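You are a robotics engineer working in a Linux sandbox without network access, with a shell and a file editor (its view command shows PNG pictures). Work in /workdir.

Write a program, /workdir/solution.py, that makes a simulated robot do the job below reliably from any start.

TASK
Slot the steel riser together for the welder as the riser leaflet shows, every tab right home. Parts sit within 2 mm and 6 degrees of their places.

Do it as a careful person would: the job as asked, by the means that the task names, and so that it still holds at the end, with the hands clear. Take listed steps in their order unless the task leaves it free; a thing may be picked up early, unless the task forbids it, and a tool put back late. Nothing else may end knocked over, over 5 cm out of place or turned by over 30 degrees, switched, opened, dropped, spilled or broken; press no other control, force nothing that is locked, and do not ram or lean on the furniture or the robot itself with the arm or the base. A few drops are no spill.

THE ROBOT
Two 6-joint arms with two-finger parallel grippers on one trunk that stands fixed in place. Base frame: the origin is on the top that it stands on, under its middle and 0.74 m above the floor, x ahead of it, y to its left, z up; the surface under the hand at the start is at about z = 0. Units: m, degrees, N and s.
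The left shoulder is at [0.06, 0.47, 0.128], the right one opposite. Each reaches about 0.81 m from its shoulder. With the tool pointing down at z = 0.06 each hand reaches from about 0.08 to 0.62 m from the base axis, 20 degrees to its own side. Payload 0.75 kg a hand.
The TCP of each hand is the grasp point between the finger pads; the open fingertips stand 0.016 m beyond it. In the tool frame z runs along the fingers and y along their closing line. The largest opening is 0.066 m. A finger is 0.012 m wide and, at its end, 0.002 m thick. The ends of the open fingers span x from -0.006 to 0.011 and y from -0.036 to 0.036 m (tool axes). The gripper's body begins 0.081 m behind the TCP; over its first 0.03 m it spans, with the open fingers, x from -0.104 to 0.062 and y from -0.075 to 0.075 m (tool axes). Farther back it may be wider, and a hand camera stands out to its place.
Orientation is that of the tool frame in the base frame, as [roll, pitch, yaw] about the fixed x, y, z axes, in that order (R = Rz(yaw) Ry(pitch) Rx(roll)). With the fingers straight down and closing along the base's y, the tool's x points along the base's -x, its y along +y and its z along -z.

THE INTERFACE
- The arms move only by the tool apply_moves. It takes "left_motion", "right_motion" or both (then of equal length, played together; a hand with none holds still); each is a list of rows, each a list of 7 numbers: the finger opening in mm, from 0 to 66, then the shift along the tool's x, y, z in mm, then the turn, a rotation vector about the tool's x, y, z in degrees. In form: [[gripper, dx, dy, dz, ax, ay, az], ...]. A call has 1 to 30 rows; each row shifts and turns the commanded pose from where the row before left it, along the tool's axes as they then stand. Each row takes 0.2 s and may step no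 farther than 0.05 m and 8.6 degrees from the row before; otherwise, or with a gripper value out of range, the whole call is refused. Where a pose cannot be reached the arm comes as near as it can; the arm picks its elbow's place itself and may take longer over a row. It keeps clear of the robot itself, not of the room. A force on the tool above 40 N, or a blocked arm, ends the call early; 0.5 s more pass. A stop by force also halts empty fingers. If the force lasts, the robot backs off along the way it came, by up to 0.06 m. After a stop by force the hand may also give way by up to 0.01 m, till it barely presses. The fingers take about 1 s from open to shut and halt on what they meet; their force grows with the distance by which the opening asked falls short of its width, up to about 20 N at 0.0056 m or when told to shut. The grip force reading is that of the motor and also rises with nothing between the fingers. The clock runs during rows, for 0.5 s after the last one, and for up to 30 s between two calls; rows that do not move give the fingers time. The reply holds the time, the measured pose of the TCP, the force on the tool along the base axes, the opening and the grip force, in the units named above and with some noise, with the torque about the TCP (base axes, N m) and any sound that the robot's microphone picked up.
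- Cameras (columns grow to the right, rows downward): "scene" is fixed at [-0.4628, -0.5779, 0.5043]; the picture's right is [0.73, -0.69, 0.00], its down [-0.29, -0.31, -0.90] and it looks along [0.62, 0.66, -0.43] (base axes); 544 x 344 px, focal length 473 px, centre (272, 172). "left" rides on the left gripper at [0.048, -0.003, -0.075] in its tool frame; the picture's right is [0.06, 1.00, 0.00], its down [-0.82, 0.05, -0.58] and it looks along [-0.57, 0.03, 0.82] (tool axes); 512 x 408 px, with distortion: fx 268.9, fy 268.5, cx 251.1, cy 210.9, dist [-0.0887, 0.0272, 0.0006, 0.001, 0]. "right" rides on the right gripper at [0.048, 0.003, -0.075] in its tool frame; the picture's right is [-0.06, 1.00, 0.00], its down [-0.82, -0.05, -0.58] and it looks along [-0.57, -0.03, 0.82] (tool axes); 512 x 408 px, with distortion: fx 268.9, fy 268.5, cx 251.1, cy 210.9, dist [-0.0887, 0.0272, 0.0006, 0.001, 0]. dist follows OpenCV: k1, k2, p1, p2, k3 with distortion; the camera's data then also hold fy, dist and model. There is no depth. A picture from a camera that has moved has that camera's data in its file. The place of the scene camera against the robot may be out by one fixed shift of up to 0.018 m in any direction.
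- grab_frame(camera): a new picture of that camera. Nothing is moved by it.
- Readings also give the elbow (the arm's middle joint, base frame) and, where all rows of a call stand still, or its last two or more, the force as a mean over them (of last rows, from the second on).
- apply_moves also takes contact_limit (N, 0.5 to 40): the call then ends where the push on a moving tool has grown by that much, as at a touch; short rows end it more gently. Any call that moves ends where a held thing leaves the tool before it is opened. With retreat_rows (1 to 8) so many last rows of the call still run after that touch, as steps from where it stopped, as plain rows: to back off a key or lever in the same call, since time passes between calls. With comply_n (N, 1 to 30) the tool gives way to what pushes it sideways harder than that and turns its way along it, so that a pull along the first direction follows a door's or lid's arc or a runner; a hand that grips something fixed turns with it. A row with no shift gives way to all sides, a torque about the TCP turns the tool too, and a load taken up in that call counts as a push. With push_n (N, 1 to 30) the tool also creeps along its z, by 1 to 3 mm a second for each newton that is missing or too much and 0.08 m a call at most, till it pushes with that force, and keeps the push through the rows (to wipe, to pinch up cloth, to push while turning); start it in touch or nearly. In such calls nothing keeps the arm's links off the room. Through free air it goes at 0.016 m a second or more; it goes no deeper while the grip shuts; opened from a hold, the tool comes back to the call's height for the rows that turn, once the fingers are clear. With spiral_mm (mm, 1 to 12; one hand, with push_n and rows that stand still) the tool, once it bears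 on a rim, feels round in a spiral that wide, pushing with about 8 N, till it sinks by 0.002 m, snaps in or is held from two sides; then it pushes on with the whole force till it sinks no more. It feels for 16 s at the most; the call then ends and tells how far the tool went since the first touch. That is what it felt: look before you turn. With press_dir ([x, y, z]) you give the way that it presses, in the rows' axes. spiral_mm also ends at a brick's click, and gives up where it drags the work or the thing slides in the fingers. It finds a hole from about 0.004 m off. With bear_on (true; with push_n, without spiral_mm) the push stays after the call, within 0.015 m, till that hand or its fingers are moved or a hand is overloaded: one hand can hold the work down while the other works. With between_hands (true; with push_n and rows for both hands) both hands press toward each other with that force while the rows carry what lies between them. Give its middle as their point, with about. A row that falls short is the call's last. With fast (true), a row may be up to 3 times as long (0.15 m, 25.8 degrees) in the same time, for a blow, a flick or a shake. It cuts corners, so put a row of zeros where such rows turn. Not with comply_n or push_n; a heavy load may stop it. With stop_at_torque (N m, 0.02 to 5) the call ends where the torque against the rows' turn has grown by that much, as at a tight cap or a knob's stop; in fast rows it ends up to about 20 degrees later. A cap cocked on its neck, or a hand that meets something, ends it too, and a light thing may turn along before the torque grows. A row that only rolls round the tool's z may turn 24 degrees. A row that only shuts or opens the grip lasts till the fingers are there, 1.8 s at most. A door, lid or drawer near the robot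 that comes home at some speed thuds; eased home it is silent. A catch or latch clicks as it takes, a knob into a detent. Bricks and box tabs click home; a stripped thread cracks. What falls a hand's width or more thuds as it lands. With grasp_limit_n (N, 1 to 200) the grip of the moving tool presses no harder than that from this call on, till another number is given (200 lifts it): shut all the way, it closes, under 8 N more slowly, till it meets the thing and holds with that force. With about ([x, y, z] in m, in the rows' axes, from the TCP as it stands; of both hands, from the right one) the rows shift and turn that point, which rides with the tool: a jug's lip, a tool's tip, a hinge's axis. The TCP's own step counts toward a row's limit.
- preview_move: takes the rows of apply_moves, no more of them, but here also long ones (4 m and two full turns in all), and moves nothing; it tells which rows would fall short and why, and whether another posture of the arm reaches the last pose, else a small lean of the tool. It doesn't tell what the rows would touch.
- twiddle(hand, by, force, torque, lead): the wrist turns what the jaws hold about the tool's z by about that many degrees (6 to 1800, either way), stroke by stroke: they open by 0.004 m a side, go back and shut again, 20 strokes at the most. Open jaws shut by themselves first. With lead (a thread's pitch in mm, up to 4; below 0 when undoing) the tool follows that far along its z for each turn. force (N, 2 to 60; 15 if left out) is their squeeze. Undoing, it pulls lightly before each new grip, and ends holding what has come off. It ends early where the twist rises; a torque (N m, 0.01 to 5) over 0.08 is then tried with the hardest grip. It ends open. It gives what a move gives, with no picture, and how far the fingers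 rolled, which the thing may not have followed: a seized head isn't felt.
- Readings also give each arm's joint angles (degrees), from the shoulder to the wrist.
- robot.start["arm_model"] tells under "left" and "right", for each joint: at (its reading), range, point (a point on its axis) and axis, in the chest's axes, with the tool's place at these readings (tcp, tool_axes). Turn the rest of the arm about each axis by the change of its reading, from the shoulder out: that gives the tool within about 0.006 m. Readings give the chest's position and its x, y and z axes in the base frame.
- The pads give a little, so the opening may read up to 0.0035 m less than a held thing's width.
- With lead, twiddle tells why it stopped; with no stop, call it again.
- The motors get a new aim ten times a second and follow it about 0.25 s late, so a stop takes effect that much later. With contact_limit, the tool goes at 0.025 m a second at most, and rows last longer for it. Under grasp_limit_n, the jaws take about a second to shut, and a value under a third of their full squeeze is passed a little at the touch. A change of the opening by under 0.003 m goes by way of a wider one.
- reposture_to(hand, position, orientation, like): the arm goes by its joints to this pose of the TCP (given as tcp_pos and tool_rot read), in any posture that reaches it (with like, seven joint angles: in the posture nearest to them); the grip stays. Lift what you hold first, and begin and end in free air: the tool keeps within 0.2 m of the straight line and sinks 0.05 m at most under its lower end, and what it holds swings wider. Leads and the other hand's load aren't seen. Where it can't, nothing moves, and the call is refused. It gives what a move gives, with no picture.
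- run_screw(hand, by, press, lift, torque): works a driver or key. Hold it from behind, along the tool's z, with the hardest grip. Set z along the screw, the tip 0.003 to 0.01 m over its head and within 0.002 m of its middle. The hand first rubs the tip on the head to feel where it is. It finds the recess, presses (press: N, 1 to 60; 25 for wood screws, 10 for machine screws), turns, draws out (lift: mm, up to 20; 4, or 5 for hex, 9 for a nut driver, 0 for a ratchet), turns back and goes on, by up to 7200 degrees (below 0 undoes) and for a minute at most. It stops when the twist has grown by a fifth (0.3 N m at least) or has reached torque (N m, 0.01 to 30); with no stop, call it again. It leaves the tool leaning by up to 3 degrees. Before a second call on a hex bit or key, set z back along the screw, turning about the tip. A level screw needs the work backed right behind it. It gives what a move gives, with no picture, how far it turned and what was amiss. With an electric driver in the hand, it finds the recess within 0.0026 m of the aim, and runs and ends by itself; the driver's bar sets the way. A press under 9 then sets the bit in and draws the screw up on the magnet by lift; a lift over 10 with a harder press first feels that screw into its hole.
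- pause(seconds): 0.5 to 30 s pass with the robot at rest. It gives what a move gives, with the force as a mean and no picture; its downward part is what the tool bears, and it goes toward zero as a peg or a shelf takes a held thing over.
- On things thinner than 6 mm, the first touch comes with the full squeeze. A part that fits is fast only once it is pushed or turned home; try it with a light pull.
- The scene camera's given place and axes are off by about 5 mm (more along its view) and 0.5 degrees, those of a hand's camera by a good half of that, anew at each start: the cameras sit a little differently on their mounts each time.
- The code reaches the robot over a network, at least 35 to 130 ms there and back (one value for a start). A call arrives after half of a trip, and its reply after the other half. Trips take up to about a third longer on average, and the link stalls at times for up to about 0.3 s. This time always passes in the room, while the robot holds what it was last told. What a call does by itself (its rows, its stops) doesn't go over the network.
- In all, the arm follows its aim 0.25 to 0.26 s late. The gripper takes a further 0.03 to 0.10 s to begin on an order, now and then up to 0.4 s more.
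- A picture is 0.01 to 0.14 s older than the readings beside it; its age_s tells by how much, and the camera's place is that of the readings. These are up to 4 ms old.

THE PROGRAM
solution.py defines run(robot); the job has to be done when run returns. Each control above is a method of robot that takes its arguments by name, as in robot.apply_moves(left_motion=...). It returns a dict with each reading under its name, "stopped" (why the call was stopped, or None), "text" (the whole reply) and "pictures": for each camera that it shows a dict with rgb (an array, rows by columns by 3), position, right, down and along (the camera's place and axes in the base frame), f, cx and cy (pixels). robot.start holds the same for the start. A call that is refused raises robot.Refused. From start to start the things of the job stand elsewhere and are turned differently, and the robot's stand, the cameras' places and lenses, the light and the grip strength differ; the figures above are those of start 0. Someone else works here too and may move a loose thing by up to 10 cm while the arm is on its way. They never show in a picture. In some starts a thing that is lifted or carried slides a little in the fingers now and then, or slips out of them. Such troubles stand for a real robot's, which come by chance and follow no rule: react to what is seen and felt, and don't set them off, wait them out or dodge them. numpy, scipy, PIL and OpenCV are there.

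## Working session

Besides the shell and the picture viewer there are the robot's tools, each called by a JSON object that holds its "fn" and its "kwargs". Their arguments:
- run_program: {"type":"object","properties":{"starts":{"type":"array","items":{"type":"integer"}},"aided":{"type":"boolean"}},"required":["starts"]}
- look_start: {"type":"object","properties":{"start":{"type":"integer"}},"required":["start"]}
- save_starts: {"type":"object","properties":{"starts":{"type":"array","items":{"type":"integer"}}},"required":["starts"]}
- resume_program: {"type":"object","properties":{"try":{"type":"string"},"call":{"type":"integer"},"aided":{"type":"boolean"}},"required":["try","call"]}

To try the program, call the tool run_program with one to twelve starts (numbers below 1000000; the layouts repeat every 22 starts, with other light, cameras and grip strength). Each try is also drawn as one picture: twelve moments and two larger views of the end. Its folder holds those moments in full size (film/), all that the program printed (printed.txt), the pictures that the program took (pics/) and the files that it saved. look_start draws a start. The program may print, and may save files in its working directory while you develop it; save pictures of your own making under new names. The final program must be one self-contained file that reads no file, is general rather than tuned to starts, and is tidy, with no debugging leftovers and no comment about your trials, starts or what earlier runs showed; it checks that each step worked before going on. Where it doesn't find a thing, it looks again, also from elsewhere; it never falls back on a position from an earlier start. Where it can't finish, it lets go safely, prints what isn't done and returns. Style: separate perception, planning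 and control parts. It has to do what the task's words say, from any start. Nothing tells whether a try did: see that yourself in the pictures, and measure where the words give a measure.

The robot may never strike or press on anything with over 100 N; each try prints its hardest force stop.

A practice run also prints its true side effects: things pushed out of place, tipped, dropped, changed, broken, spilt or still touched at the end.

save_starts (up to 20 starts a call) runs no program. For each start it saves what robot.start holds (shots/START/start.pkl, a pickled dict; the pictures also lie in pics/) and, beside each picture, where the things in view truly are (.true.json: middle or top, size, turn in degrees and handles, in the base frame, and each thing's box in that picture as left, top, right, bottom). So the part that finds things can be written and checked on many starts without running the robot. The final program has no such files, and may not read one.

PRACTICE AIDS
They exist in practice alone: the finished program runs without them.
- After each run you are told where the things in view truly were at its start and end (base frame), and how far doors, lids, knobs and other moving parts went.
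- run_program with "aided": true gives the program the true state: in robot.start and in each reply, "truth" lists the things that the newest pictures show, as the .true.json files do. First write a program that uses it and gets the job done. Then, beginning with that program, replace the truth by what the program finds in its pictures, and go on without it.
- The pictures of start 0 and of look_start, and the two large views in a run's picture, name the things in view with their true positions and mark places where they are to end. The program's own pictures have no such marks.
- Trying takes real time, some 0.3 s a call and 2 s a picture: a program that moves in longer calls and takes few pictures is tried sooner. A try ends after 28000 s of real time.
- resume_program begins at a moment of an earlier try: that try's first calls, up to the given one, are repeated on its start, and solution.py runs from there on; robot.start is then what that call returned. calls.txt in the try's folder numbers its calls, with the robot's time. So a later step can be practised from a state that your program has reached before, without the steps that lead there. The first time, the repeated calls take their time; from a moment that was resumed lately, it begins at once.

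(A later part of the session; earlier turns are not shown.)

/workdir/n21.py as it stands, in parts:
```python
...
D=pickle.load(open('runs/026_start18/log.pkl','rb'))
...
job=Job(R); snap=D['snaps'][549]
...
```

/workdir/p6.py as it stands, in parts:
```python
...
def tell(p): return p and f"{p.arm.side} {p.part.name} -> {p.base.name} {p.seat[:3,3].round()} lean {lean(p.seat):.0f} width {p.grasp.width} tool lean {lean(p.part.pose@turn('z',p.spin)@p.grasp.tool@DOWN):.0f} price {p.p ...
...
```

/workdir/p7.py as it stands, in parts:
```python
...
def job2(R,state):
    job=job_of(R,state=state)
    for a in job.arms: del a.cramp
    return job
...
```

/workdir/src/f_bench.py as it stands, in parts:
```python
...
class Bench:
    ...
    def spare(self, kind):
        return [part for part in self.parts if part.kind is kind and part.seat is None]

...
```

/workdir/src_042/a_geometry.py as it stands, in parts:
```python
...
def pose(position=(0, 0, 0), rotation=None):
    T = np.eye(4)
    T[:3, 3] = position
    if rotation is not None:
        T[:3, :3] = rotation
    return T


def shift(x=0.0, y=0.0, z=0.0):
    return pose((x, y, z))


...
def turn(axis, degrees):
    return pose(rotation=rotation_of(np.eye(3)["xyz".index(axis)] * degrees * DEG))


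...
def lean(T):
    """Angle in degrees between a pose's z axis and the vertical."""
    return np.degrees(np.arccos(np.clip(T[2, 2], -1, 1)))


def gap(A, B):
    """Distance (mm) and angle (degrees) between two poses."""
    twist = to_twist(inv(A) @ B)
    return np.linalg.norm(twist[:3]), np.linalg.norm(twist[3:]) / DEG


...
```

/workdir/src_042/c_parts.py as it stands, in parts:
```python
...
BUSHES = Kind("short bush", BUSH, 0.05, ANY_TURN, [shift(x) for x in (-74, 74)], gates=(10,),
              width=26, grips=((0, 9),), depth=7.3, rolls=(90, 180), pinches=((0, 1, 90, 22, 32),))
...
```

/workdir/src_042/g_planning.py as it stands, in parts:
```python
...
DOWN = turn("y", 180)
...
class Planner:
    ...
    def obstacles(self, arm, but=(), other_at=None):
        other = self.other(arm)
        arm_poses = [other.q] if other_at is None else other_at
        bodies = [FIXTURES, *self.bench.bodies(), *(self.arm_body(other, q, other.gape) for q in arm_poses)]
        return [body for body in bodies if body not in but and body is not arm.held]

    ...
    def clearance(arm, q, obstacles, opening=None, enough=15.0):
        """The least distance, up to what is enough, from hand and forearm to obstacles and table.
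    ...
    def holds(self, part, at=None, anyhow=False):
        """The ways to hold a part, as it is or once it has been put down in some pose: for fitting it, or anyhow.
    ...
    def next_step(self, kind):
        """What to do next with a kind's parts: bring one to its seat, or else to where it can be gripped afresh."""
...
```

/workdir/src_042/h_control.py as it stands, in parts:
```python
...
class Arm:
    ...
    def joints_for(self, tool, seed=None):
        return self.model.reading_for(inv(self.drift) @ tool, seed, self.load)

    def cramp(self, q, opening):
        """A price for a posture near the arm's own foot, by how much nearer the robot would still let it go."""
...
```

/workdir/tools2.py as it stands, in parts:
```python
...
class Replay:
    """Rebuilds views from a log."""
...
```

{"fn": "run_program", "kwargs": {"starts": [138,139,140,141,142,143,145,146,147,148,149,150], "aided": true}}

```text
start 138: the program ran to its end; ended at 3234 s after 1587 calls; force stops 0; side effects: none; picture: runs/044_start138/film.png
truly, at the start (base frame, m): cheek plate middle [0.125, 0.291, 0.045], turned -7.0 degrees; cross web middle [0.113, 0.2, 0.04], turned -7.0 degrees; tabbed gusset middle [0.102, -0.147, 0.034], turned 3.0 degrees; short bush middle [-0.035, -0.249, 0.011], turned 129.0 degrees; cheek plate middle [0.119, 0.246, 0.045], turned -7.0 degrees; cross web middle [0.107, 0.154, 0.04], turned -7.0 degrees; tabbed gusset middle [0.104, -0.193, 0.034], turned 3.0 degrees; short bush middle [0.343, -0.348, 0.011], turned -54.0 degrees; slotted top plate middle [0.168, -0.19, 0.021], turned -87.0 degrees; tall boss middle [0.223, -0.342, 0.014], turned -49.0 degrees; brass pilot middle [0.237, -0.106, 0.02], turned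 142.0 degrees; riser leaflet middle [0.372, -0.001, 0.133], turned -91.0 degrees; slotted sole plate middle [0.13, 0.0, 0.006], turned -90.0 degrees; plate rack middle [0.116, 0.223, 0.008], turned -97.0 degrees; bush rack middle [0.103, -0.209, 0.009], turned -87.0 degrees; blue heel post middle [0.328, -0.488, 0.027], turned -90.0 degrees
truly, at the end (base frame, m): cheek plate middle [0.113, 0.0, 0.041], turned -90.0 degrees; cross web middle [0.13, 0.03, 0.036], turned 0.0 degrees; tabbed gusset middle [0.094, 0.0, 0.03], turned -180.0 degrees; short bush middle [0.13, 0.074, 0.013], turned 90.0 degrees; cheek plate middle [0.146, 0.0, 0.041], turned -90.0 degrees; cross web middle [0.13, -0.03, 0.036], turned 0.0 degrees; tabbed gusset middle [0.166, 0.0, 0.03], turned 0.0 degrees; short bush middle [0.13, -0.074, 0.013], turned 0.0 degrees; slotted top plate middle [0.164, -0.057, 0.039], turned -124.0 degrees; tall boss middle [0.223, -0.342, 0.014], turned -49.0 degrees; brass pilot middle [0.237, -0.106, 0.02], turned 142.0 degrees; plate rack middle [0.116, 0.225, 0.008], turned -97.0 degrees; bush rack middle [0.103, -0.21, 0.009], turned -87.0 degrees; black rest button middle [0.274, -0.488, 0.023], turned -90.0 degrees; slotted sole plate middle [0.13, 0.0, 0.006], turned -90.0 degrees; blue heel post middle [0.328, -0.488, 0.027], turned -90.0 degrees
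Giving up: too many steps in a row have failed.
Not fitted: top plate, tall boss, brass pilot.

start 139: the program ran to its end; ended at 335 s after 206 calls; force stops 0; side effects: none; picture: runs/044_start139/film.png
truly, at the start (base frame, m): cheek plate middle [0.171, 0.334, 0.045], turned -8.0 degrees; cross web middle [0.158, 0.243, 0.04], turned -8.0 degrees; tabbed gusset middle [0.132, -0.113, 0.034], turned 0.0 degrees; short bush middle [-0.015, -0.3, 0.011], turned -6.0 degrees; cheek plate middle [0.165, 0.288, 0.045], turned -8.0 degrees; cross web middle [0.152, 0.197, 0.04], turned -8.0 degrees; tabbed gusset middle [0.132, -0.159, 0.034], turned 0.0 degrees; short bush middle [-0.018, -0.17, 0.011], turned -158.0 degrees; slotted top plate middle [0.196, -0.159, 0.021], turned -90.0 degrees; tall boss middle [0.169, -0.296, 0.015], turned 180.0 degrees; brass pilot middle [0.075, -0.342, 0.02], turned 153.0 degrees; riser leaflet middle [0.362, 0.073, 0.133], turned -93.0 degrees; slotted sole plate middle [0.13, 0.05, 0.006], turned -90.0 degrees; plate rack middle [0.161, 0.266, 0.008], turned -98.0 degrees; bush rack middle [0.13, -0.175, 0.009], turned -90.0 degrees; blue heel post middle [0.328, -0.438, 0.027], turned -90.0 degrees
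truly, at the end (base frame, m): cheek plate middle [0.171, 0.334, 0.045], turned -8.0 degrees; cross web middle [0.158, 0.243, 0.04], turned -8.0 degrees; tabbed gusset middle [0.132, -0.113, 0.034], turned 0.0 degrees; short bush middle [0.13, -0.024, 0.013], turned -37.0 degrees; cheek plate middle [0.165, 0.288, 0.045], turned -8.0 degrees; cross web middle [0.152, 0.197, 0.04], turned -8.0 degrees; tabbed gusset middle [0.132, -0.159, 0.034], turned 0.0 degrees; short bush middle [-0.005, -0.166, 0.012], turned -152.0 degrees; slotted top plate middle [0.196, -0.159, 0.021], turned -90.0 degrees; tall boss middle [0.169, -0.296, 0.015], turned 180.0 degrees; brass pilot middle [0.075, -0.342, 0.02], turned 153.0 degrees; plate rack middle [0.161, 0.266, 0.008], turned -98.0 degrees; bush rack middle [0.13, -0.175, 0.009], turned -90.0 degrees; riser leaflet middle [0.362, 0.073, 0.133], turned -93.0 degrees; slotted sole plate middle [0.13, 0.05, 0.006], turned -90.0 degrees
Giving up: no short bush can be brought to its seat.
Not fitted: short bush, gusset, gusset, cheek plate, cheek plate, cross web, cross web, top plate, tall boss, brass pilot.

start 140: the program ran to its end; ended at 901 s after 717 calls; force stops 0; side effects: none; picture: runs/044_start140/film.png
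truly, at the start (base frame, m): cheek plate middle [0.115, 0.322, 0.045], turned 9.0 degrees; cross web middle [0.129, 0.231, 0.04], turned 9.0 degrees; tabbed gusset middle [0.113, -0.112, 0.034], turned -1.0 degrees; short bush middle [0.191, -0.354, 0.011], turned 157.0 degrees; cheek plate middle [0.122, 0.277, 0.045], turned 9.0 degrees; cross web middle [0.136, 0.186, 0.04], turned 9.0 degrees; tabbed gusset middle [0.113, -0.158, 0.034], turned -1.0 degrees; short bush middle [-0.016, -0.238, 0.011], turned -170.0 degrees; slotted top plate middle [0.177, -0.159, 0.021], turned -91.0 degrees; tall boss middle [0.224, -0.044, 0.014], turned -160.0 degrees; brass pilot middle [0.31, -0.307, 0.02], turned 145.0 degrees; riser leaflet middle [0.378, 0.094, 0.133], turned -96.0 degrees; slotted sole plate middle [0.13, 0.05, 0.006], turned -90.0 degrees; bush rack middle [0.11, -0.174, 0.009], turned -91.0 degrees; plate rack middle [0.125, 0.254, 0.008], turned -81.0 degrees; blue heel post middle [0.328, -0.438, 0.027], turned -90.0 degrees
truly, at the end (base frame, m): cheek plate middle [0.147, 0.05, 0.041], turned -90.0 degrees; cross web middle [0.13, 0.08, 0.036], turned 0.0 degrees; tabbed gusset middle [0.094, 0.05, 0.03], turned 180.0 degrees; short bush middle [0.13, -0.024, 0.013], turned -170.0 degrees; cheek plate middle [0.113, 0.05, 0.041], turned -90.0 degrees; cross web middle [0.13, 0.02, 0.036], turned 0.0 degrees; tabbed gusset middle [0.166, 0.05, 0.03], turned 0.0 degrees; short bush middle [0.13, 0.124, 0.013], turned 134.0 degrees; slotted top plate middle [0.209, 0.011, 0.013], turned -105.0 degrees; tall boss middle [0.243, -0.06, 0.015], turned -135.0 degrees; brass pilot middle [0.31, -0.307, 0.02], turned 145.0 degrees; plate rack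 middle [0.125, 0.256, 0.008], turned -81.0 degrees; bush rack middle [0.11, -0.175, 0.009], turned -91.0 degrees; riser leaflet middle [0.378, 0.094, 0.133], turned -96.0 degrees; slotted sole plate middle [0.13, 0.05, 0.006], turned -90.0 degrees
Giving up: no top plate can be brought to its seat.
Not fitted: top plate, tall boss, brass pilot.

start 141: the program ran to its end; ended at 1355 s after 1025 calls; force stops 3, the hardest at 44 N; side effects: none; picture: runs/044_start141/film.png
truly, at the start (base frame, m): cheek plate middle [0.112, 0.33, 0.045], turned 13.0 degrees; cross web middle [0.133, 0.241, 0.04], turned 13.0 degrees; tabbed gusset middle [0.132, -0.113, 0.034], turned 0.0 degrees; short bush middle [0.299, -0.263, 0.011], turned 171.0 degrees; cheek plate middle [0.122, 0.286, 0.045], turned 13.0 degrees; cross web middle [0.143, 0.196, 0.04], turned 13.0 degrees; tabbed gusset middle [0.132, -0.159, 0.034], turned 0.0 degrees; short bush middle [0.133, -0.192, 0.016], turned 149.0 degrees; slotted top plate middle [0.196, -0.159, 0.021], turned -90.0 degrees; tall boss middle [0.068, -0.065, 0.014], turned 79.0 degrees; brass pilot middle [0.066, -0.319, 0.02], turned -125.0 degrees; riser leaflet middle [0.41, 0.05, 0.133], turned -102.0 degrees; slotted sole plate middle [0.13, 0.05, 0.006], turned -90.0 degrees; bush rack middle [0.13, -0.175, 0.009], turned -90.0 degrees; plate rack middle [0.127, 0.263, 0.008], turned -77.0 degrees; blue heel post middle [0.328, -0.438, 0.027], turned -90.0 degrees
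truly, at the end (base frame, m): cheek plate middle [0.147, 0.05, 0.041], turned -90.0 degrees; cross web middle [-0.057, 0.213, 0.003], turned -109.0 degrees; tabbed gusset middle [0.094, 0.05, 0.03], turned -180.0 degrees; short bush middle [0.13, -0.024, 0.013], turned -154.0 degrees; cheek plate middle [0.113, 0.05, 0.041], turned -90.0 degrees; cross web middle [0.13, 0.08, 0.036], turned 0.0 degrees; tabbed gusset middle [0.166, 0.05, 0.03], turned 0.0 degrees; short bush middle [0.13, 0.124, 0.013], turned 146.0 degrees; slotted top plate middle [0.196, -0.159, 0.021], turned -90.0 degrees; tall boss middle [0.068, -0.065, 0.014], turned 79.0 degrees; brass pilot middle [0.066, -0.319, 0.02], turned -125.0 degrees; bush rack middle [0.13, -0.175, 0.009], turned -90.0 degrees; plate rack middle [0.131, 0.029, 0.089], turned -91.0 degrees; slotted sole plate middle [0.13, 0.05, 0.006], turned -90.0 degrees; riser leaflet middle [0.41, 0.05, 0.133], turned -102.0 degrees
Giving up: too many steps in a row have failed.
Not fitted: cross web, top plate, tall boss, brass pilot.

start 142: the program ran to its end; ended at 982 s after 836 calls; force stops 0; side effects: none; picture: runs/044_start142/film.png
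truly, at the start (base frame, m): cheek plate middle [0.084, 0.339, 0.045], turned 21.0 degrees; cross web middle [0.117, 0.254, 0.04], turned 21.0 degrees; tabbed gusset middle [0.132, -0.113, 0.034], turned 0.0 degrees; short bush middle [0.25, -0.054, 0.011], turned -85.0 degrees; cheek plate middle [0.1, 0.297, 0.045], turned 21.0 degrees; cross web middle [0.134, 0.211, 0.04], turned 21.0 degrees; short bush middle [-0.013, -0.107, 0.011], turned 125.0 degrees; slotted top plate middle [0.196, -0.159, 0.021], turned -90.0 degrees; tall boss middle [0.207, -0.391, 0.014], turned 78.0 degrees; riser leaflet middle [0.405, 0.005, 0.133], turned -85.0 degrees; slotted sole plate middle [0.13, 0.05, 0.006], turned -90.0 degrees; bush rack middle [0.13, -0.175, 0.009], turned -90.0 degrees; plate rack middle [0.109, 0.275, 0.008], turned -69.0 degrees; blue heel post middle [0.328, -0.438, 0.027], turned -90.0 degrees; black rest button middle [0.274, -0.438, 0.023], turned -90.0 degrees; red guide post middle [0.436, -0.438, 0.043], turned -90.0 degrees
truly, at the end (base frame, m): cheek plate middle [0.147, 0.05, 0.041], turned 90.0 degrees; cross web middle [0.13, 0.02, 0.036], turned 0.0 degrees; tabbed gusset middle [0.094, 0.05, 0.03], turned -180.0 degrees; short bush middle [0.13, 0.124, 0.013], turned -87.0 degrees; cheek plate middle [0.113, 0.05, 0.041], turned 90.0 degrees; cross web middle [0.13, 0.08, 0.036], turned 0.0 degrees; tabbed gusset middle [0.166, 0.05, 0.03], turned 1.0 degrees; short bush middle [0.13, -0.024, 0.013], turned 140.0 degrees; slotted top plate middle [0.13, 0.05, 0.076], turned -90.0 degrees; tall boss middle [0.13, 0.05, 0.086], turned 129.0 degrees; brass pilot middle [0.13, 0.051, 0.109], turned 167.0 degrees; plate rack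 middle [0.109, 0.276, 0.008], turned -69.0 degrees; bush rack middle [0.13, -0.175, 0.009], turned -90.0 degrees; slotted sole plate middle [0.13, 0.05, 0.006], turned -90.0 degrees; blue heel post middle [0.328, -0.438, 0.027], turned -90.0 degrees; brass locating pin middle [0.274, -0.492, 0.03], turned -90.0 degrees
All parts of the riser are home.

start 143: the program ran to its end; ended at 771 s after 719 calls; force stops 0; side effects: none; picture: runs/044_start143/film.png
truly, at the start (base frame, m): cheek plate middle [0.193, 0.329, 0.045], turned -17.0 degrees; cross web middle [0.165, 0.241, 0.04], turned -17.0 degrees; tabbed gusset middle [0.132, -0.113, 0.034], turned 0.0 degrees; short bush middle [0.158, -0.325, 0.011], turned 160.0 degrees; cheek plate middle [0.179, 0.285, 0.045], turned -17.0 degrees; cross web middle [0.152, 0.197, 0.04], turned -17.0 degrees; tabbed gusset middle [0.132, -0.159, 0.034], turned 0.0 degrees; short bush middle [-0.011, -0.154, 0.011], turned 119.0 degrees; slotted top plate middle [0.196, -0.159, 0.021], turned -90.0 degrees; tall boss middle [0.109, -0.291, 0.015], turned 179.0 degrees; brass pilot middle [0.279, -0.249, 0.02], turned 46.0 degrees; riser leaflet middle [0.406, -0.038, 0.133], turned -89.0 degrees; slotted sole plate middle [0.13, 0.05, 0.006], turned -90.0 degrees; plate rack middle [0.172, 0.263, 0.008], turned -107.0 degrees; bush rack middle [0.13, -0.175, 0.009], turned -90.0 degrees; blue heel post middle [0.328, -0.438, 0.027], turned -90.0 degrees
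truly, at the end (base frame, m): cheek plate middle [0.147, 0.051, 0.041], turned -90.0 degrees; cross web middle [0.13, 0.08, 0.036], turned 0.0 degrees; tabbed gusset middle [0.094, 0.051, 0.03], turned -179.0 degrees; short bush middle [0.13, -0.023, 0.013], turned -177.0 degrees; cheek plate middle [0.113, 0.05, 0.041], turned -90.0 degrees; cross web middle [0.13, 0.02, 0.036], turned 0.0 degrees; tabbed gusset middle [0.166, 0.051, 0.03], turned 0.0 degrees; short bush middle [0.13, 0.125, 0.013], turned 165.0 degrees; slotted top plate middle [0.194, -0.012, 0.017], turned -151.0 degrees; tall boss middle [0.109, -0.291, 0.015], turned 179.0 degrees; brass pilot middle [0.279, -0.249, 0.02], turned 46.0 degrees; plate rack middle [0.172, 0.264, 0.008], turned -107.0 degrees; bush rack middle [0.13, -0.175, 0.009], turned -90.0 degrees; slotted sole plate middle [0.13, 0.05, 0.006], turned -90.0 degrees; riser leaflet middle [0.406, -0.038, 0.133], turned -89.0 degrees; post rack middle [0.355, -0.492, 0.01], turned -90.0 degrees
Giving up: no top plate can be brought to its seat.
Not fitted: top plate, tall boss, brass pilot.

start 145: the program ran to its end; ended at 891 s after 756 calls; force stops 1, the hardest at 40 N; side effects: none; picture: runs/044_start145/film.png
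truly, at the start (base frame, m): cheek plate middle [0.082, 0.326, 0.045], turned 8.0 degrees; cross web middle [0.094, 0.235, 0.04], turned 8.0 degrees; tabbed gusset middle [0.132, -0.113, 0.034], turned 0.0 degrees; short bush middle [0.178, -0.389, 0.011], turned -165.0 degrees; cheek plate middle [0.088, 0.281, 0.045], turned 8.0 degrees; cross web middle [0.101, 0.19, 0.04], turned 8.0 degrees; slotted top plate middle [0.196, -0.159, 0.021], turned -90.0 degrees; tall boss middle [0.057, -0.313, 0.014], turned 55.0 degrees; brass pilot middle [0.245, 0.007, 0.02], turned 1.0 degrees; riser leaflet middle [0.416, -0.023, 0.133], turned -81.0 degrees; slotted sole plate middle [0.13, 0.05, 0.006], turned -90.0 degrees; bush rack middle [0.13, -0.175, 0.009], turned -90.0 degrees; plate rack middle [0.091, 0.258, 0.008], turned -82.0 degrees; blue heel post middle [0.328, -0.438, 0.027], turned -90.0 degrees; red guide post middle [0.436, -0.438, 0.043], turned -90.0 degrees
truly, at the end (base frame, m): cheek plate middle [0.147, 0.05, 0.041], turned 90.0 degrees; cross web middle [0.13, 0.02, 0.036], turned 0.0 degrees; tabbed gusset middle [0.094, 0.05, 0.03], turned -180.0 degrees; short bush middle [0.13, 0.124, 0.013], turned 19.0 degrees; cheek plate middle [0.113, 0.05, 0.041], turned 90.0 degrees; cross web middle [0.13, 0.08, 0.036], turned 0.0 degrees; tabbed gusset middle [0.166, 0.05, 0.03], turned 0.0 degrees; short bush middle [0.13, -0.024, 0.013], turned 7.0 degrees; slotted top plate middle [0.228, -0.03, 0.004], turned -95.0 degrees; tall boss middle [0.057, -0.313, 0.014], turned 55.0 degrees; brass pilot middle [0.292, -0.001, 0.009], turned 90.0 degrees; plate rack middle [0.091, 0.262, 0.008], turned -82.0 degrees; bush rack middle [0.13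, -0.175, 0.009], turned -90.0 degrees; slotted sole plate middle [0.13, 0.05, 0.006], turned -90.0 degrees; blue heel post middle [0.327, -0.437, 0.027], turned -90.0 degrees; brass locating pin middle [0.273, -0.491, 0.03], turned -90.0 degrees
Giving up: no top plate can be brought to its seat.
Not fitted: top plate, tall boss, brass pilot.

start 146: the program ran to its end; ended at 789 s after 672 calls; force stops 0; side effects: none; picture: runs/044_start146/film.png
truly, at the start (base frame, m): cheek plate middle [0.2, 0.323, 0.045], turned -3.0 degrees; cross web middle [0.195, 0.231, 0.04], turned -3.0 degrees; tabbed gusset middle [0.132, -0.113, 0.034], turned 0.0 degrees; short bush middle [0.256, -0.035, 0.011], turned 149.0 degrees; cheek plate middle [0.198, 0.277, 0.045], turned -3.0 degrees; cross web middle [0.193, 0.185, 0.04], turned -3.0 degrees; tabbed gusset middle [0.132, -0.159, 0.034], turned 0.0 degrees; short bush middle [-0.02, -0.223, 0.011], turned -161.0 degrees; slotted top plate middle [0.196, -0.159, 0.021], turned -90.0 degrees; brass pilot middle [0.058, -0.312, 0.02], turned 176.0 degrees; riser leaflet middle [0.404, 0.016, 0.133], turned -86.0 degrees; plate rack middle [0.196, 0.254, 0.008], turned -93.0 degrees; slotted sole plate middle [0.13, 0.05, 0.006], turned -90.0 degrees; bush rack middle [0.13, -0.175, 0.009], turned -90.0 degrees; blue heel post middle [0.328, -0.438, 0.027], turned -90.0 degrees; red guide post middle [0.436, -0.438, 0.043], turned -90.0 degrees
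truly, at the end (base frame, m): cheek plate middle [0.147, 0.05, 0.041], turned -91.0 degrees; cross web middle [0.13, 0.08, 0.036], turned 0.0 degrees; tabbed gusset middle [0.094, 0.05, 0.03], turned -180.0 degrees; short bush middle [0.13, 0.124, 0.013], turned 149.0 degrees; cheek plate middle [0.113, 0.05, 0.041], turned -90.0 degrees; cross web middle [0.13, 0.02, 0.036], turned 0.0 degrees; tabbed gusset middle [0.166, 0.05, 0.03], turned 0.0 degrees; short bush middle [0.13, -0.024, 0.013], turned 174.0 degrees; slotted top plate middle [0.185, -0.024, 0.018], turned -150.0 degrees; brass pilot middle [0.058, -0.312, 0.02], turned 176.0 degrees; plate rack middle [0.196, 0.256, 0.008], turned -94.0 degrees; bush rack middle [0.13, -0.175, 0.009], turned -90.0 degrees; slotted sole plate middle [0.13, 0.05, 0.006], turned -90.0 degrees; riser leaflet middle [0.404, 0.016, 0.133], turned -86.0 degrees
Giving up: no top plate can be brought to its seat.
Not fitted: top plate, tall boss, brass pilot.

start 147: the program ran to its end; ended at 138 s after 96 calls; force stops 0; side effects: none; picture: runs/044_start147/film.png
truly, at the start (base frame, m): cheek plate middle [0.194, 0.323, 0.045], turned -8.0 degrees; cross web middle [0.182, 0.232, 0.04], turned -8.0 degrees; tabbed gusset middle [0.132, -0.113, 0.034], turned 0.0 degrees; short bush middle [-0.019, 0.223, 0.011], turned -177.0 degrees; cheek plate middle [0.188, 0.278, 0.045], turned -8.0 degrees; cross web middle [0.176, 0.187, 0.04], turned -8.0 degrees; tabbed gusset middle [0.132, -0.159, 0.034], turned 0.0 degrees; short bush middle [-0.006, -0.124, 0.011], turned -63.0 degrees; slotted top plate middle [0.196, -0.159, 0.021], turned -90.0 degrees; tall boss middle [0.175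, -0.335, 0.014], turned 156.0 degrees; brass pilot middle [0.223, -0.013, 0.02], turned -13.0 degrees; riser leaflet middle [0.402, 0.044, 0.133], turned -94.0 degrees; plate rack middle [0.185, 0.255, 0.008], turned -98.0 degrees; bush rack middle [0.13, -0.175, 0.009], turned -90.0 degrees; slotted sole plate middle [0.13, 0.05, 0.006], turned -90.0 degrees
truly, at the end (base frame, m): cheek plate middle [0.194, 0.323, 0.045], turned -8.0 degrees; cross web middle [0.182, 0.232, 0.04], turned -8.0 degrees; tabbed gusset middle [0.132, -0.113, 0.034], turned 0.0 degrees; short bush middle [0.13, 0.124, 0.013], turned -149.0 degrees; cheek plate middle [0.188, 0.278, 0.045], turned -8.0 degrees; cross web middle [0.176, 0.187, 0.04], turned -8.0 degrees; tabbed gusset middle [0.132, -0.159, 0.034], turned 0.0 degrees; short bush middle [-0.006, -0.124, 0.011], turned -63.0 degrees; slotted top plate middle [0.196, -0.159, 0.021], turned -90.0 degrees; tall boss middle [0.175, -0.335, 0.014], turned 156.0 degrees; brass pilot middle [0.223, -0.013, 0.02], turned -13.0 degrees; plate rack middle [0.185, 0.255, 0.008], turned -98.0 degrees; bush rack middle [0.13, -0.175, 0.009], turned -90.0 degrees; slotted sole plate middle [0.13, 0.05, 0.006], turned -90.0 degrees; riser leaflet middle [0.402, 0.044, 0.133], turned -94.0 degrees
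Giving up: no short bush can be brought to its seat.
Not fitted: short bush, gusset, gusset, cheek plate, cheek plate, cross web, cross web, top plate, tall boss, brass pilot.

start 148: the program ran to its end; ended at 211 s after 142 calls; force stops 0; side effects: none; picture: runs/044_start148/film.png
truly, at the start (base frame, m): cheek plate middle [0.129, 0.356, 0.045], turned 5.0 degrees; cross web middle [0.137, 0.264, 0.04], turned 5.0 degrees; tabbed gusset middle [0.132, -0.113, 0.034], turned 0.0 degrees; short bush middle [0.252, -0.049, 0.011], turned -93.0 degrees; cheek plate middle [0.133, 0.31, 0.045], turned 5.0 degrees; cross web middle [0.141, 0.219, 0.04], turned 5.0 degrees; tabbed gusset middle [0.132, -0.159, 0.034], turned 0.0 degrees; short bush middle [-0.006, -0.134, 0.011], turned 11.0 degrees; slotted top plate middle [0.196, -0.159, 0.021], turned -90.0 degrees; brass pilot middle [0.116, -0.293, 0.02], turned 26.0 degrees; riser leaflet middle [0.405, 0.046, 0.133], turned -96.0 degrees; slotted sole plate middle [0.13, 0.05, 0.006], turned -90.0 degrees; red guide post middle [0.436, -0.438, 0.043], turned -90.0 degrees; blue heel post middle [0.328, -0.438, 0.027], turned -90.0 degrees; plate rack middle [0.135, 0.287, 0.008], turned -85.0 degrees; bush rack middle [0.13, -0.175, 0.009], turned -90.0 degrees
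truly, at the end (base frame, m): cheek plate middle [0.129, 0.356, 0.045], turned 5.0 degrees; cross web middle [0.137, 0.264, 0.04], turned 5.0 degrees; tabbed gusset middle [0.132, -0.113, 0.034], turned 0.0 degrees; short bush middle [0.208, 0.009, 0.011], turned 150.0 degrees; cheek plate middle [0.133, 0.31, 0.045], turned 5.0 degrees; cross web middle [0.141, 0.219, 0.04], turned 5.0 degrees; tabbed gusset middle [0.132, -0.159, 0.034], turned 0.0 degrees; short bush middle [0.13, -0.024, 0.013], turned -18.0 degrees; slotted top plate middle [0.196, -0.159, 0.021], turned -90.0 degrees; brass pilot middle [0.116, -0.293, 0.02], turned 26.0 degrees; plate rack middle [0.135, 0.287, 0.008], turned -85.0 degrees; bush rack middle [0.13, -0.175, 0.009], turned -90.0 degrees; slotted sole plate middle [0.13, 0.05, 0.006], turned -90.0 degrees; blue heel post middle [0.328, -0.438, 0.027], turned -90.0 degrees; brass locating pin middle [0.274, -0.492, 0.03], turned -90.0 degrees; riser leaflet middle [0.405, 0.046, 0.133], turned -96.0 degrees
Giving up: no short bush can be brought to its seat.
Not fitted: short bush, gusset, gusset, cheek plate, cheek plate, cross web, cross web, top plate, tall boss, brass pilot.

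start 149: the program ran to its end; ended at 796 s after 704 calls; force stops 1, the hardest at 43 N; side effects: none; picture: runs/044_start149/film.png
truly, at the start (base frame, m): cheek plate middle [0.158, 0.348, 0.045], turned -4.0 degrees; cross web middle [0.152, 0.256, 0.04], turned -4.0 degrees; tabbed gusset middle [0.128, -0.086, 0.034], turned 0.0 degrees; short bush middle [0.207, -0.329, 0.011], turned -15.0 degrees; cheek plate middle [0.155, 0.302, 0.045], turned -4.0 degrees; cross web middle [0.149, 0.21, 0.04], turned -4.0 degrees; tabbed gusset middle [0.128, -0.132, 0.034], turned 0.0 degrees; slotted top plate middle [0.192, -0.132, 0.021], turned -90.0 degrees; tall boss middle [0.004, -0.304, 0.014], turned 11.0 degrees; brass pilot middle [0.359, -0.246, 0.02], turned 61.0 degrees; riser leaflet middle [0.36, 0.101, 0.133], turned -91.0 degrees; plate rack middle [0.153, 0.279, 0.008], turned -94.0 degrees; bush rack middle [0.126, -0.148, 0.009], turned -90.0 degrees; slotted sole plate middle [0.13, 0.05, 0.006], turned -90.0 degrees; blue heel post middle [0.328, -0.438, 0.027], turned -90.0 degrees; red guide post middle [0.436, -0.438, 0.043], turned -90.0 degrees
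truly, at the end (base frame, m): cheek plate middle [0.113, 0.05, 0.041], turned -90.0 degrees; cross web middle [0.13, 0.081, 0.036], turned 0.0 degrees; tabbed gusset middle [0.094, 0.051, 0.03], turned -179.0 degrees; short bush middle [0.13, -0.023, 0.013], turned 21.0 degrees; cheek plate middle [0.147, 0.05, 0.041], turned -90.0 degrees; cross web middle [0.13, 0.021, 0.036], turned 0.0 degrees; tabbed gusset middle [0.166, 0.051, 0.03], turned 0.0 degrees; short bush middle [0.13, 0.125, 0.013], turned -75.0 degrees; slotted top plate middle [0.197, -0.011, 0.017], turned -153.0 degrees; tall boss middle [0.004, -0.304, 0.014], turned 11.0 degrees; brass pilot middle [0.359, -0.246, 0.02], turned 61.0 degrees; plate rack middle [0.153, 0.281, 0.008], turned -94.0 degrees; bush rack middle [0.126, -0.149, 0.009], turned -90.0 degrees; riser leaflet middle [0.36, 0.101, 0.133], turned -91.0 degrees; slotted sole plate middle [0.13, 0.051, 0.006], turned -90.0 degrees; blue heel post middle [0.328, -0.438, 0.027], turned -90.0 degrees
Giving up: no top plate can be brought to its seat.
Not fitted: top plate, tall boss, brass pilot.

start 150: the program ran to its end; ended at 817 s after 701 calls; force stops 0; side effects: none; picture: runs/044_start150/film.png
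truly, at the start (base frame, m): cheek plate middle [0.155, 0.346, 0.045], turned -15.0 degrees; cross web middle [0.132, 0.257, 0.04], turned -15.0 degrees; tabbed gusset middle [0.132, -0.113, 0.034], turned 0.0 degrees; short bush middle [0.246, 0.069, 0.011], turned -89.0 degrees; cheek plate middle [0.143, 0.302, 0.045], turned -15.0 degrees; cross web middle [0.12, 0.213, 0.04], turned -15.0 degrees; tabbed gusset middle [0.132, -0.159, 0.034], turned 0.0 degrees; short bush middle [0.06, -0.341, 0.011], turned -126.0 degrees; slotted top plate middle [0.196, -0.159, 0.021], turned -90.0 degrees; tall boss middle [0.176, -0.351, 0.014], turned -56.0 degrees; brass pilot middle [0.254, -0.14, 0.02], turned -153.0 degrees; riser leaflet middle [0.405, -0.031, 0.133], turned -97.0 degrees; bush rack middle [0.13, -0.175, 0.009], turned -90.0 degrees; slotted sole plate middle [0.13, 0.05, 0.006], turned -90.0 degrees; plate rack middle [0.137, 0.279, 0.008], turned -105.0 degrees; blue heel post middle [0.328, -0.438, 0.027], turned -90.0 degrees
truly, at the end (base frame, m): cheek plate middle [0.147, 0.05, 0.041], turned -90.0 degrees; cross web middle [0.13, 0.02, 0.036], turned 0.0 degrees; tabbed gusset middle [0.094, 0.05, 0.03], turned 180.0 degrees; short bush middle [0.13, 0.124, 0.013], turned -110.0 degrees; cheek plate middle [0.113, 0.05, 0.041], turned -90.0 degrees; cross web middle [0.13, 0.08, 0.036], turned 0.0 degrees; tabbed gusset middle [0.166, 0.05, 0.03], turned 0.0 degrees; short bush middle [0.13, -0.024, 0.013], turned -151.0 degrees; slotted top plate middle [0.206, -0.012, 0.014], turned -150.0 degrees; tall boss middle [0.176, -0.351, 0.014], turned -56.0 degrees; brass pilot middle [0.254, -0.14, 0.02], turned -153.0 degrees; plate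 rack middle [0.138, 0.281, 0.008], turned -104.0 degrees; bush rack middle [0.13, -0.175, 0.009], turned -90.0 degrees; black rest button middle [0.274, -0.438, 0.023], turned -90.0 degrees; slotted sole plate middle [0.13, 0.05, 0.006], turned -90.0 degrees; blue heel post middle [0.328, -0.438, 0.027], turned -90.0 degrees
Giving up: no top plate can be brought to its seat.
Not fitted: top plate, tall boss, brass pilot.
```

```bash
cd /workdir; for d in runs/044_*; do echo "== $d"; grep -E '^(DROP|TROUBLE|SETDOWN|STOCK [1-9]|TRUTH)' $d/ex.txt | grep -v 'held thing\|left the fingers' | sed -E 's/ views//; s/(TRUTH.{150}).*/\1/' | cut -c1-190 | awk '!s[$0]++' | tail -n 9; done
```

```text
== runs/044_start138
STOCK 67 [3015s #1513] 3 [ 10. -70.   0.] found [] missing ['top plate'] cpu 7
STOCK 68 [3038s #1522] 4 [250. 210.   0.] found [] missing ['top plate'] cpu 7
STOCK 69 [3063s #1531] 4 [ 250. -210.    0.] found [] missing ['top plate'] cpu 9
STOCK 70 [3090s #1540] 4 [130. 210.   0.] found [] missing ['top plate'] cpu 6
STOCK 71 [3114s #1549] 4 [ 130. -210.    0.] found [] missing ['top plate'] cpu 8
STOCK 72 [3141s #1558] 4 [ 10. 210.   0.] found [] missing ['top plate'] cpu 7
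STOCK 73 [3166s #1567] 4 [  10. -210.    0.] found [] missing ['top plate'] cpu 9
STOCK 74 [3194s #1576] 4 [250. 340.   0.] found [] missing ['top plate'] cpu 7
STOCK 75 [3220s #1585] 4 [ 250. -340.    0.] found [(' plate', [144.0, 4.0, 71.0], 4, False)] missing [] cpu 9
== runs/044_start139
DROP [161s #121] short bush 1 29 [ -14.8 -169.5   64.7]
TRUTH [('short bush', [-5.0, -166.0, 12.0], 60, -152.0)]
STOCK 1 [185s #137] 4 [ -14.9 -168.7  106.8] found [] missing ['short bush'] cpu 7
STOCK 2 [206s #146] 4 [ -14.9 -168.7  106.8] found [] missing ['short bush'] cpu 7
STOCK 3 [245s #168] 10 None found [] missing ['short bush'] cpu 13
STOCK 4 [281s #190] 10 None found [] missing ['short bush'] cpu 14
STOCK 5 [318s #204] 6 [250.  70.   0.] found [('t bush', [289.0, 181.0, 13.0], 180, False)] missing [] cpu 12
== runs/044_start140
DROP [636s #599] top plate 7 12 [164.8 -31.1 110.7]
TRUTH [('slotted top plate', [209.0, 11.0, 13.0], 12, -105.0), ('tall boss', [243.0, -60.0, 15.0], 45, -135.0)]
STOCK 2 [679s #624] 8 [148.9  28.3 119.6] found [(' plate', [212.0, 8.0, 9.0], 13, False)] missing ['tall boss'] cpu 28
TRUTH [('tall boss', [243.0, -60.0, 15.0], 45, -135.0)]
STOCK 3 [733s #640] 7 [148.9  28.3 119.6] found [] missing ['tall boss'] cpu 11
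STOCK 4 [772s #656] 7 [227.8 -47.6  14.9] found [] missing ['tall boss'] cpu 12
STOCK 5 [811s #671] 6 [227.8 -47.6  14.9] found [] missing ['tall boss'] cpu 8
STOCK 6 [852s #693] 10 None found [] missing ['tall boss'] cpu 11
STOCK 7 [885s #715] 10 None found [] missing ['tall boss'] cpu 13
== runs/044_start141
SETDOWN [1081s #813] [279.3 365.4  12. ] 1.872565103992082
TROUBLE [1167s #879] the left arm was stopped: stopped in row 1 (left hand): the force on the tool passed its limit at 41 N (the readings are from after the stop); the commanded pose is now 
TROUBLE [1208s #921] the left arm was stopped: stopped in row 1 (left hand): the force on the tool passed its limit at 40 N (the readings are from after the stop); the commanded pose is now 
TROUBLE [1230s #936] the plate rack is not where it was
STOCK 11 [1256s #952] 5 None found [] missing [] cpu 14
STOCK 12 [1282s #963] 5 None found [] missing [] cpu 17
TROUBLE [1305s #968] the plate rack is not where it was
TROUBLE [1318s #981] the plate rack is not where it was
SETDOWN [1324s #998] [-19.9 199.8  10.7] 0.5211457466334767
== runs/044_start142
TRUTH [('brass pilot', [209.0, -330.0, 20.0], 0, 123.0)]
STOCK 1 [122s #66] 10 None found [(' pilot', [214.0, -333.0, 12.0], 0, False)] missing [] cpu 9
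DROP [229s #145] short bush 1 7 [239.8 -43.8  56.8]
TRUTH [('short bush', [233.0, -40.0, 11.0], 0, -82.0)]
STOCK 2 [271s #170] 8 [205.   -2.6  61.5] found [('t bush', [239.0, -43.0, 10.0], 0, False)] missing [] cpu 7
DROP [737s #635] top plate 8 13 [175.3 -19.6 110.6]
TRUTH [('slotted top plate', [213.0, -34.0, 13.0], 166, -134.0)]
STOCK 3 [782s #660] 8 [150.1  29.4 116.3] found [(' plate', [218.0, -37.0, 9.0], 15, False)] missing [] cpu 12
== runs/044_start143
DROP [168s #131] short bush 1 28 [  -8.7 -153.6   75.5]
TRUTH [('short bush', [10.0, -169.0, 13.0], 90, 53.0)]
STOCK 1 [192s #147] 4 [  -8.7 -153.2  106.1] found [('t bush', [10.0, -168.0, 14.0], 90, False)] missing [] cpu 7
SETDOWN [253s #221] [ 196.1 -318.4   13. ] 90.0
DROP [710s #692] top plate 8 13 [170.8 -17.2 111.7]
TRUTH [('slotted top plate', [194.0, -12.0, 17.0], 12, -151.0)]
STOCK 2 [752s #717] 8 [146.2  33.3 118. ] found [(' plate', [195.0, -12.0, 12.0], 13, False)] missing [] cpu 14
== runs/044_start145
STOCK 1 [196s #179] 4 [ 177.9 -390.7  106.9] found [('t bush', [196.0, -402.0, 13.0], 90, False)] missing [] cpu 9
TROUBLE [217s #192] the right arm was stopped: stopped in row 1 (right hand): the force on the tool passed its limit at 40 N (the readings are from after the stop); the commanded pose is now
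TRUTH [('cheek plate', [120.0, 52.0, 52.0], 0, 91.0)]
STOCK 2 [457s #409] 7 [117.7  50.3 133.1] found [(' plate', [118.0, 52.0, 23.0], 0, False)] missing [] cpu 22
TRUTH [('cheek plate', [82.0, 325.0, 45.0], 4, 8.0)]
STOCK 3 [572s #499] 4 [ 77.8 324.8  60.5] found [(' plate', [78.0, 327.0, 17.0], 6, False)] missing [] cpu 13
DROP [815s #729] top plate 7 12 [170.8 -28.6 112.3]
TRUTH [('slotted top plate', [228.0, -30.0, 4.0], 180, -95.0), ('brass pilot', [292.0, -1.0, 9.0], 90, 90.0)]
STOCK 4 [859s #754] 8 [146.1  28.3 119.2] found [(' pilot', [292.0, -2.0, 8.0], 91, False), (' plate', [226.0, -31.0, -0.0], 2, False)] missing [] cpu 27
== runs/044_start146
TROUBLE [95s #50] the short bush is not where it was
TRUTH [('short bush', [10.0, -309.0, 11.0], 0, -161.0)]
STOCK 1 [116s #64] 4 [ -18.5 -224.2   12.4] found [('t bush', [12.0, -310.0, 11.0], 0, False)] missing [] cpu 3
DROP [198s #146] short bush 1 7 [237.6 -21.7  52. ]
TRUTH [('short bush', [235.0, -19.0, 11.0], 0, 155.0)]
STOCK 2 [240s #171] 8 [198.9  16.2  58.8] found [('t bush', [237.0, -20.0, 10.0], 0, False)] missing [] cpu 8
DROP [726s #645] top plate 7 12 [173.5 -29.3 111.4]
TRUTH [('slotted top plate', [185.0, -24.0, 18.0], 13, -150.0)]
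STOCK 3 [770s #670] 8 [147.5  27.  121.1] found [(' plate', [186.0, -26.0, 14.0], 13, False)] missing [] cpu 13
== runs/044_start147
== runs/044_start148
DROP [156s #115] short bush 1 7 [232.2 -34.5  49.4]
TRUTH [('short bush', [208.0, 9.0, 11.0], 180, 150.0)]
STOCK 1 [196s #140] 8 [196.8   3.8  60.2] found [('t bush', [206.0, 8.0, 11.0], 180, False)] missing [] cpu 10
== runs/044_start149
TRUTH [('short bush', [188.0, -250.0, 11.0], 180, -40.0)]
STOCK 1 [182s #135] 4 [ 195.  -134.9   79.6] found [('t bush', [186.0, -252.0, 12.0], 1, False)] missing [] cpu 6
TROUBLE [204s #149] the short bush is not where it was
STOCK 2 [224s #163] 4 [ 186.5 -251.7   13.1] found [('t bush', [186.0, -252.0, 13.0], 180, False)] missing [] cpu 7
TROUBLE [249s #182] the right arm was stopped: stopped in row 1 (right hand): the force on the tool passed its limit at 43 N (the readings are from after the stop); the commanded pose is now
SETDOWN [271s #206] [ 271.1 -198.4   13. ] 90.0
DROP [734s #677] top plate 7 12 [167.4 -19.7 107.5]
TRUTH [('slotted top plate', [197.0, -11.0, 17.0], 12, -153.0)]
STOCK 3 [776s #702] 8 [148.5  30.2 121.6] found [(' plate', [197.0, -13.0, 13.0], 12, False)] missing [] cpu 14
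== runs/044_start150
TRUTH [('short bush', [119.0, -330.0, 11.0], 0, -126.0)]
STOCK 1 [183s #138] 4 [  60.9 -340.4   12. ] found [('t bush', [121.0, -330.0, 10.0], 0, False)] missing [] cpu 4
DROP [206s #158] short bush 1 19 [ 120.1 -329.9   63.8]
TRUTH [('short bush', [74.0, -309.0, 11.0], 180, -99.0)]
STOCK 2 [229s #174] 4 [ 118.6 -330.9  107.5] found [('t bush', [76.0, -310.0, 13.0], 180, False)] missing [] cpu 5
SETDOWN [258s #198] [ 274.2 -283.1   13. ] 90.0
DROP [755s #674] top plate 8 13 [170.3 -18.  109.8]
TRUTH [('slotted top plate', [206.0, -12.0, 14.0], 9, -150.0)]
STOCK 3 [799s #699] 8 [147.9  32.7 118.4] found [(' plate', [208.0, -12.0, 10.0], 10, False)] missing [] cpu 13
```

```bash
cd /workdir && cat p6.py p7.py
```

```text
from p3 import *
import time
class Fake:
    Refused=Exception
    def __init__(s,start): s.start=start
def job_of(R,snap=None,state=None):
    job=Job(Fake(R.start)); S=R.D['snaps'][snap or max(R.D['snaps'])]
    job.bench.__dict__.update(bench_of(state or S['state']).__dict__)
    for a,s in zip(job.arms,S['arms']):
        a.model.errors=s['errors'].copy(); a.q=a.aim=s['q']; a.cramp=lambda *a:0
    return job
def tell(p): return p and f"{p.arm.side} {p.part.name} -> {p.base.name} {p.seat[:3,3].round()} lean {lean(p.seat):.0f} width {p.grasp.width} tool lean {lean(p.part.pose@turn('z',p.spin)@p.grasp.tool@DOWN):.0f} price {p.price:.0f}"
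if __name__=='__main__':
  for run,i in (('031_start18',1),('031_start13',4)):
    R=Replay('runs/'+run); job=job_of(R,state=R.D['stocks'][i]['after']); t=time.time()
    print(run,tell(job.planner.next_step(job.bench.next_kind())),round(time.time()-t))
  R=Replay('runs/031_start0')
  for i in (6,7,8,11,12):
    b,views,c=stock_of(R,i); b.take_stock(views,c)
    print(i,[(p.name,p.middle.round(),round(lean(p.pose))) for p in b.parts if p.seat is None])
    if b.spare(BOSSES):
        job=job_of(R); job.bench.__dict__.update(b.__dict__); job.bench.parts=[Part(KINDS[p.name],p.pose,p.base) if 0 else p for p in b.parts]
from p6 import *
def cl(self,q,op):
    T=self.chain.forward(q); foot=self.chain.points[0]*(1,1,0)+(0,5*self.sign,40)
    m=min(np.linalg.norm(apply(T,np.array(c[:3])*(1,s,1))-foot)-c[3] for s in (1,-1) for c in ((2,op/2,-5,133),(-5,8+op/2,-70,151),(-92,15,-153,135),(0,20,-152,144)))
    return (np.inf,45,22,9,3,0)[int(np.clip(m//3+1,0,5))]
Arm.cramp=cl
def job2(R,state):
    job=job_of(R,state=state)
    for a in job.arms: del a.cramp
    return job
if __name__=='__main__':
  for run,i in (('031_start18',1),('031_start13',4)):
    R=Replay('runs/'+run); job=job2(R,R.D['stocks'][i]['after']); t=time.time(); part=job.bench.spare(job.bench.next_kind())[0]
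    print(run,tell(job.planner.next_step(job.bench.next_kind())),round(time.time()-t), part.pose, job.bench.racks['bush rack'].pose)
    for arm,g,picks in job.planner.holds(part,anyhow=True):
        tool=part.pose@g.tool
        if arm.side=='right' and tool[2,2]<-0.45:
            q=arm.joints_for(tool); obs=job.planner.obstacles(arm,[part],[])
            print('  ',g.width,round(lean(tool@DOWN)),[(round(p),y,arm.cramp(q,g.opening)) for p,y,q in picks()], q is not None and [(o.name,round(job.planner.clearance(arm,q,[o],g.opening,10),1)) for o in obs if job.planner.clearance(arm,q,[o],g.opening,10)<4])
```

```bash
cd /workdir && cut -c1-250 runs/044_start147/ex.txt | grep -v creep | head; cat > q9.py <<'E'
from p7 import *
def explain(job,part,anyhow=False,show=12):
    pl=job.planner; kind=part.kind; rows=[]
    for arm,g,picks in pl.holds(part,anyhow=anyhow):
        obs=pl.obstacles(arm,[part],[])
        for yaw in kind.turns:
            tool=part.pose@turn('z',yaw)@g.tool
            if not(tool[2,2]<-0.45 and abs(tool[2,1])<(0.13 if kind.round else 0.8)): continue
            q=arm.joints_for(tool)
            if q is None: continue
            away=[arm.joints_for(far,q) for far in (tool@shift(0,0,-65),shift(0,0,45)@tool)]
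            if any(a is None for a in away): rows.append((-50,arm.side,yaw,'away')); continue
            room=[min((round(pl.clearance(arm,one,[o],g.opening,10),1),o.name) for o in obs) for one in (q,*away)]
            rows.append((min(room[0][0],room[1][0]-3.5,room[2][0]-3.5),arm.side,yaw,g.width,round(lean(tool@DOWN)),g.price,room,arm.cramp(q,g.opening)))
    for r in sorted(rows,key=lambda r:-r[0])[:show]: print('  ',*r)
if __name__=='__main__':
    R=Replay('runs/044_start147'); job=job2(R,R.D['looks'][-1]['after']); job.bench.parts[-1]
    for p in job.bench.parts:
        if p.kind is BUSHES and p.base is not None: p.seat=min(BUSHES.seats,key=lambda s:gap(job.bench.sole.pose@s,p.pose)[0])
    part=job.bench.spare(BUSHES)[0]; print(part.pose[:3,3],job.bench.racks['bush rack'].pose[:3,3],job.bench.sole.pose[:3,3]); explain(job,part); print(tell(job.planner.next_step(BUSHES)))
E
python q9.py
```

```text
STOCK 0 [62s #45] 12 views None found [('eaflet', [314.0, 49.0, -1.0], 1, False), ('e rack', [188.0, 254.0, -1.0], 1, False), ('h rack', [135.0, -177.0, 0.0], 0, False), (' plate', [197.0, 322.0, 15.0], 1, False), (' plate', [191.0, 277.0, 15.0], 1, 
PICK [62s #45] short bush left [-16.2 219.8  10.9] seat sole plate [74.  0.  0.] lean 0 width 26 price 8
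  look 0 [94s #47] 0.81 0.81 h2 cam 0.7 moved (0.1 -1.0 0.3 | -0.1 -0.1 0.4) cpu 0.2
  look 1 [97s #51] 0.77 0.77 h2 cam 0.4 moved (0.3 0.3 0.2 | 0.2 -0.0 0.5) cpu 0.1
  take [102s #56] width 24.5 (0.3 0.0 0.2 | 0.0 -0.2 0.0)
PLACE [105s #60]
  look 2 [110s #64] 0.76 0.73 h3 cam 0.7 1.5 slip (-0.9 0.0 2.2 | 0.1 0.4 0.0) seat (1.5 1.4 31.3 | 0.2 0.7 0.3) cpu 0.8
  look 3 [112s #67] 0.77 0.71 h3 cam 0.2 0.2 slip (-0.1 0.0 0.3 | 0.1 0.1 -0.0) seat (1.1 -1.4 25.3 | 0.3 0.3 0.1) cpu 0.6
    sink False 0.4,-0.5,9.3f-0 0.1,0.2,7.1f-0 -0.6,0.8,4.6f-1 -0.4,-0.1,1.4f-1 0.3,-0.5,0.4f-0
  look 4 [117s #74] 0.76 0.69 h2 cam 0.3 0.3 slip (0.1 0.0 -0.2 | 0.1 0.4 -0.0) seat (0.1 0.1 14.0 | 0.3 0.5 -0.1) cpu 0.5
[-44.12 423.69  13.24] [ 134.9  -177.41    0.03] [133.94  47.99  12.17]
   -7.3 left 270 26 43 12.0 [(np.float64(-7.3), 'robot'), (10, 'brass pilot'), (10, 'brass pilot')] inf
   -7.3 left 90 26 43 12.0 [(np.float64(-7.3), 'robot'), (10, 'brass pilot'), (10, 'brass pilot')] inf
   -7.4 left 270 26 31 15.0 [(np.float64(-7.4), 'robot'), (10, 'brass pilot'), (10, 'brass pilot')] inf
   -7.7 left 90 26 31 15.0 [(np.float64(-7.7), 'robot'), (10, 'brass pilot'), (10, 'brass pilot')] inf
None
```

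```bash
cd /workdir && python p3.py 044_start147,0,-44,424,13 044_start147,0,-3,-126,13 044_start139,5,289,181,13 044_start139,1,-3,-166,13 044_start140,3,246,-62,15
```

```text
(no output)
```

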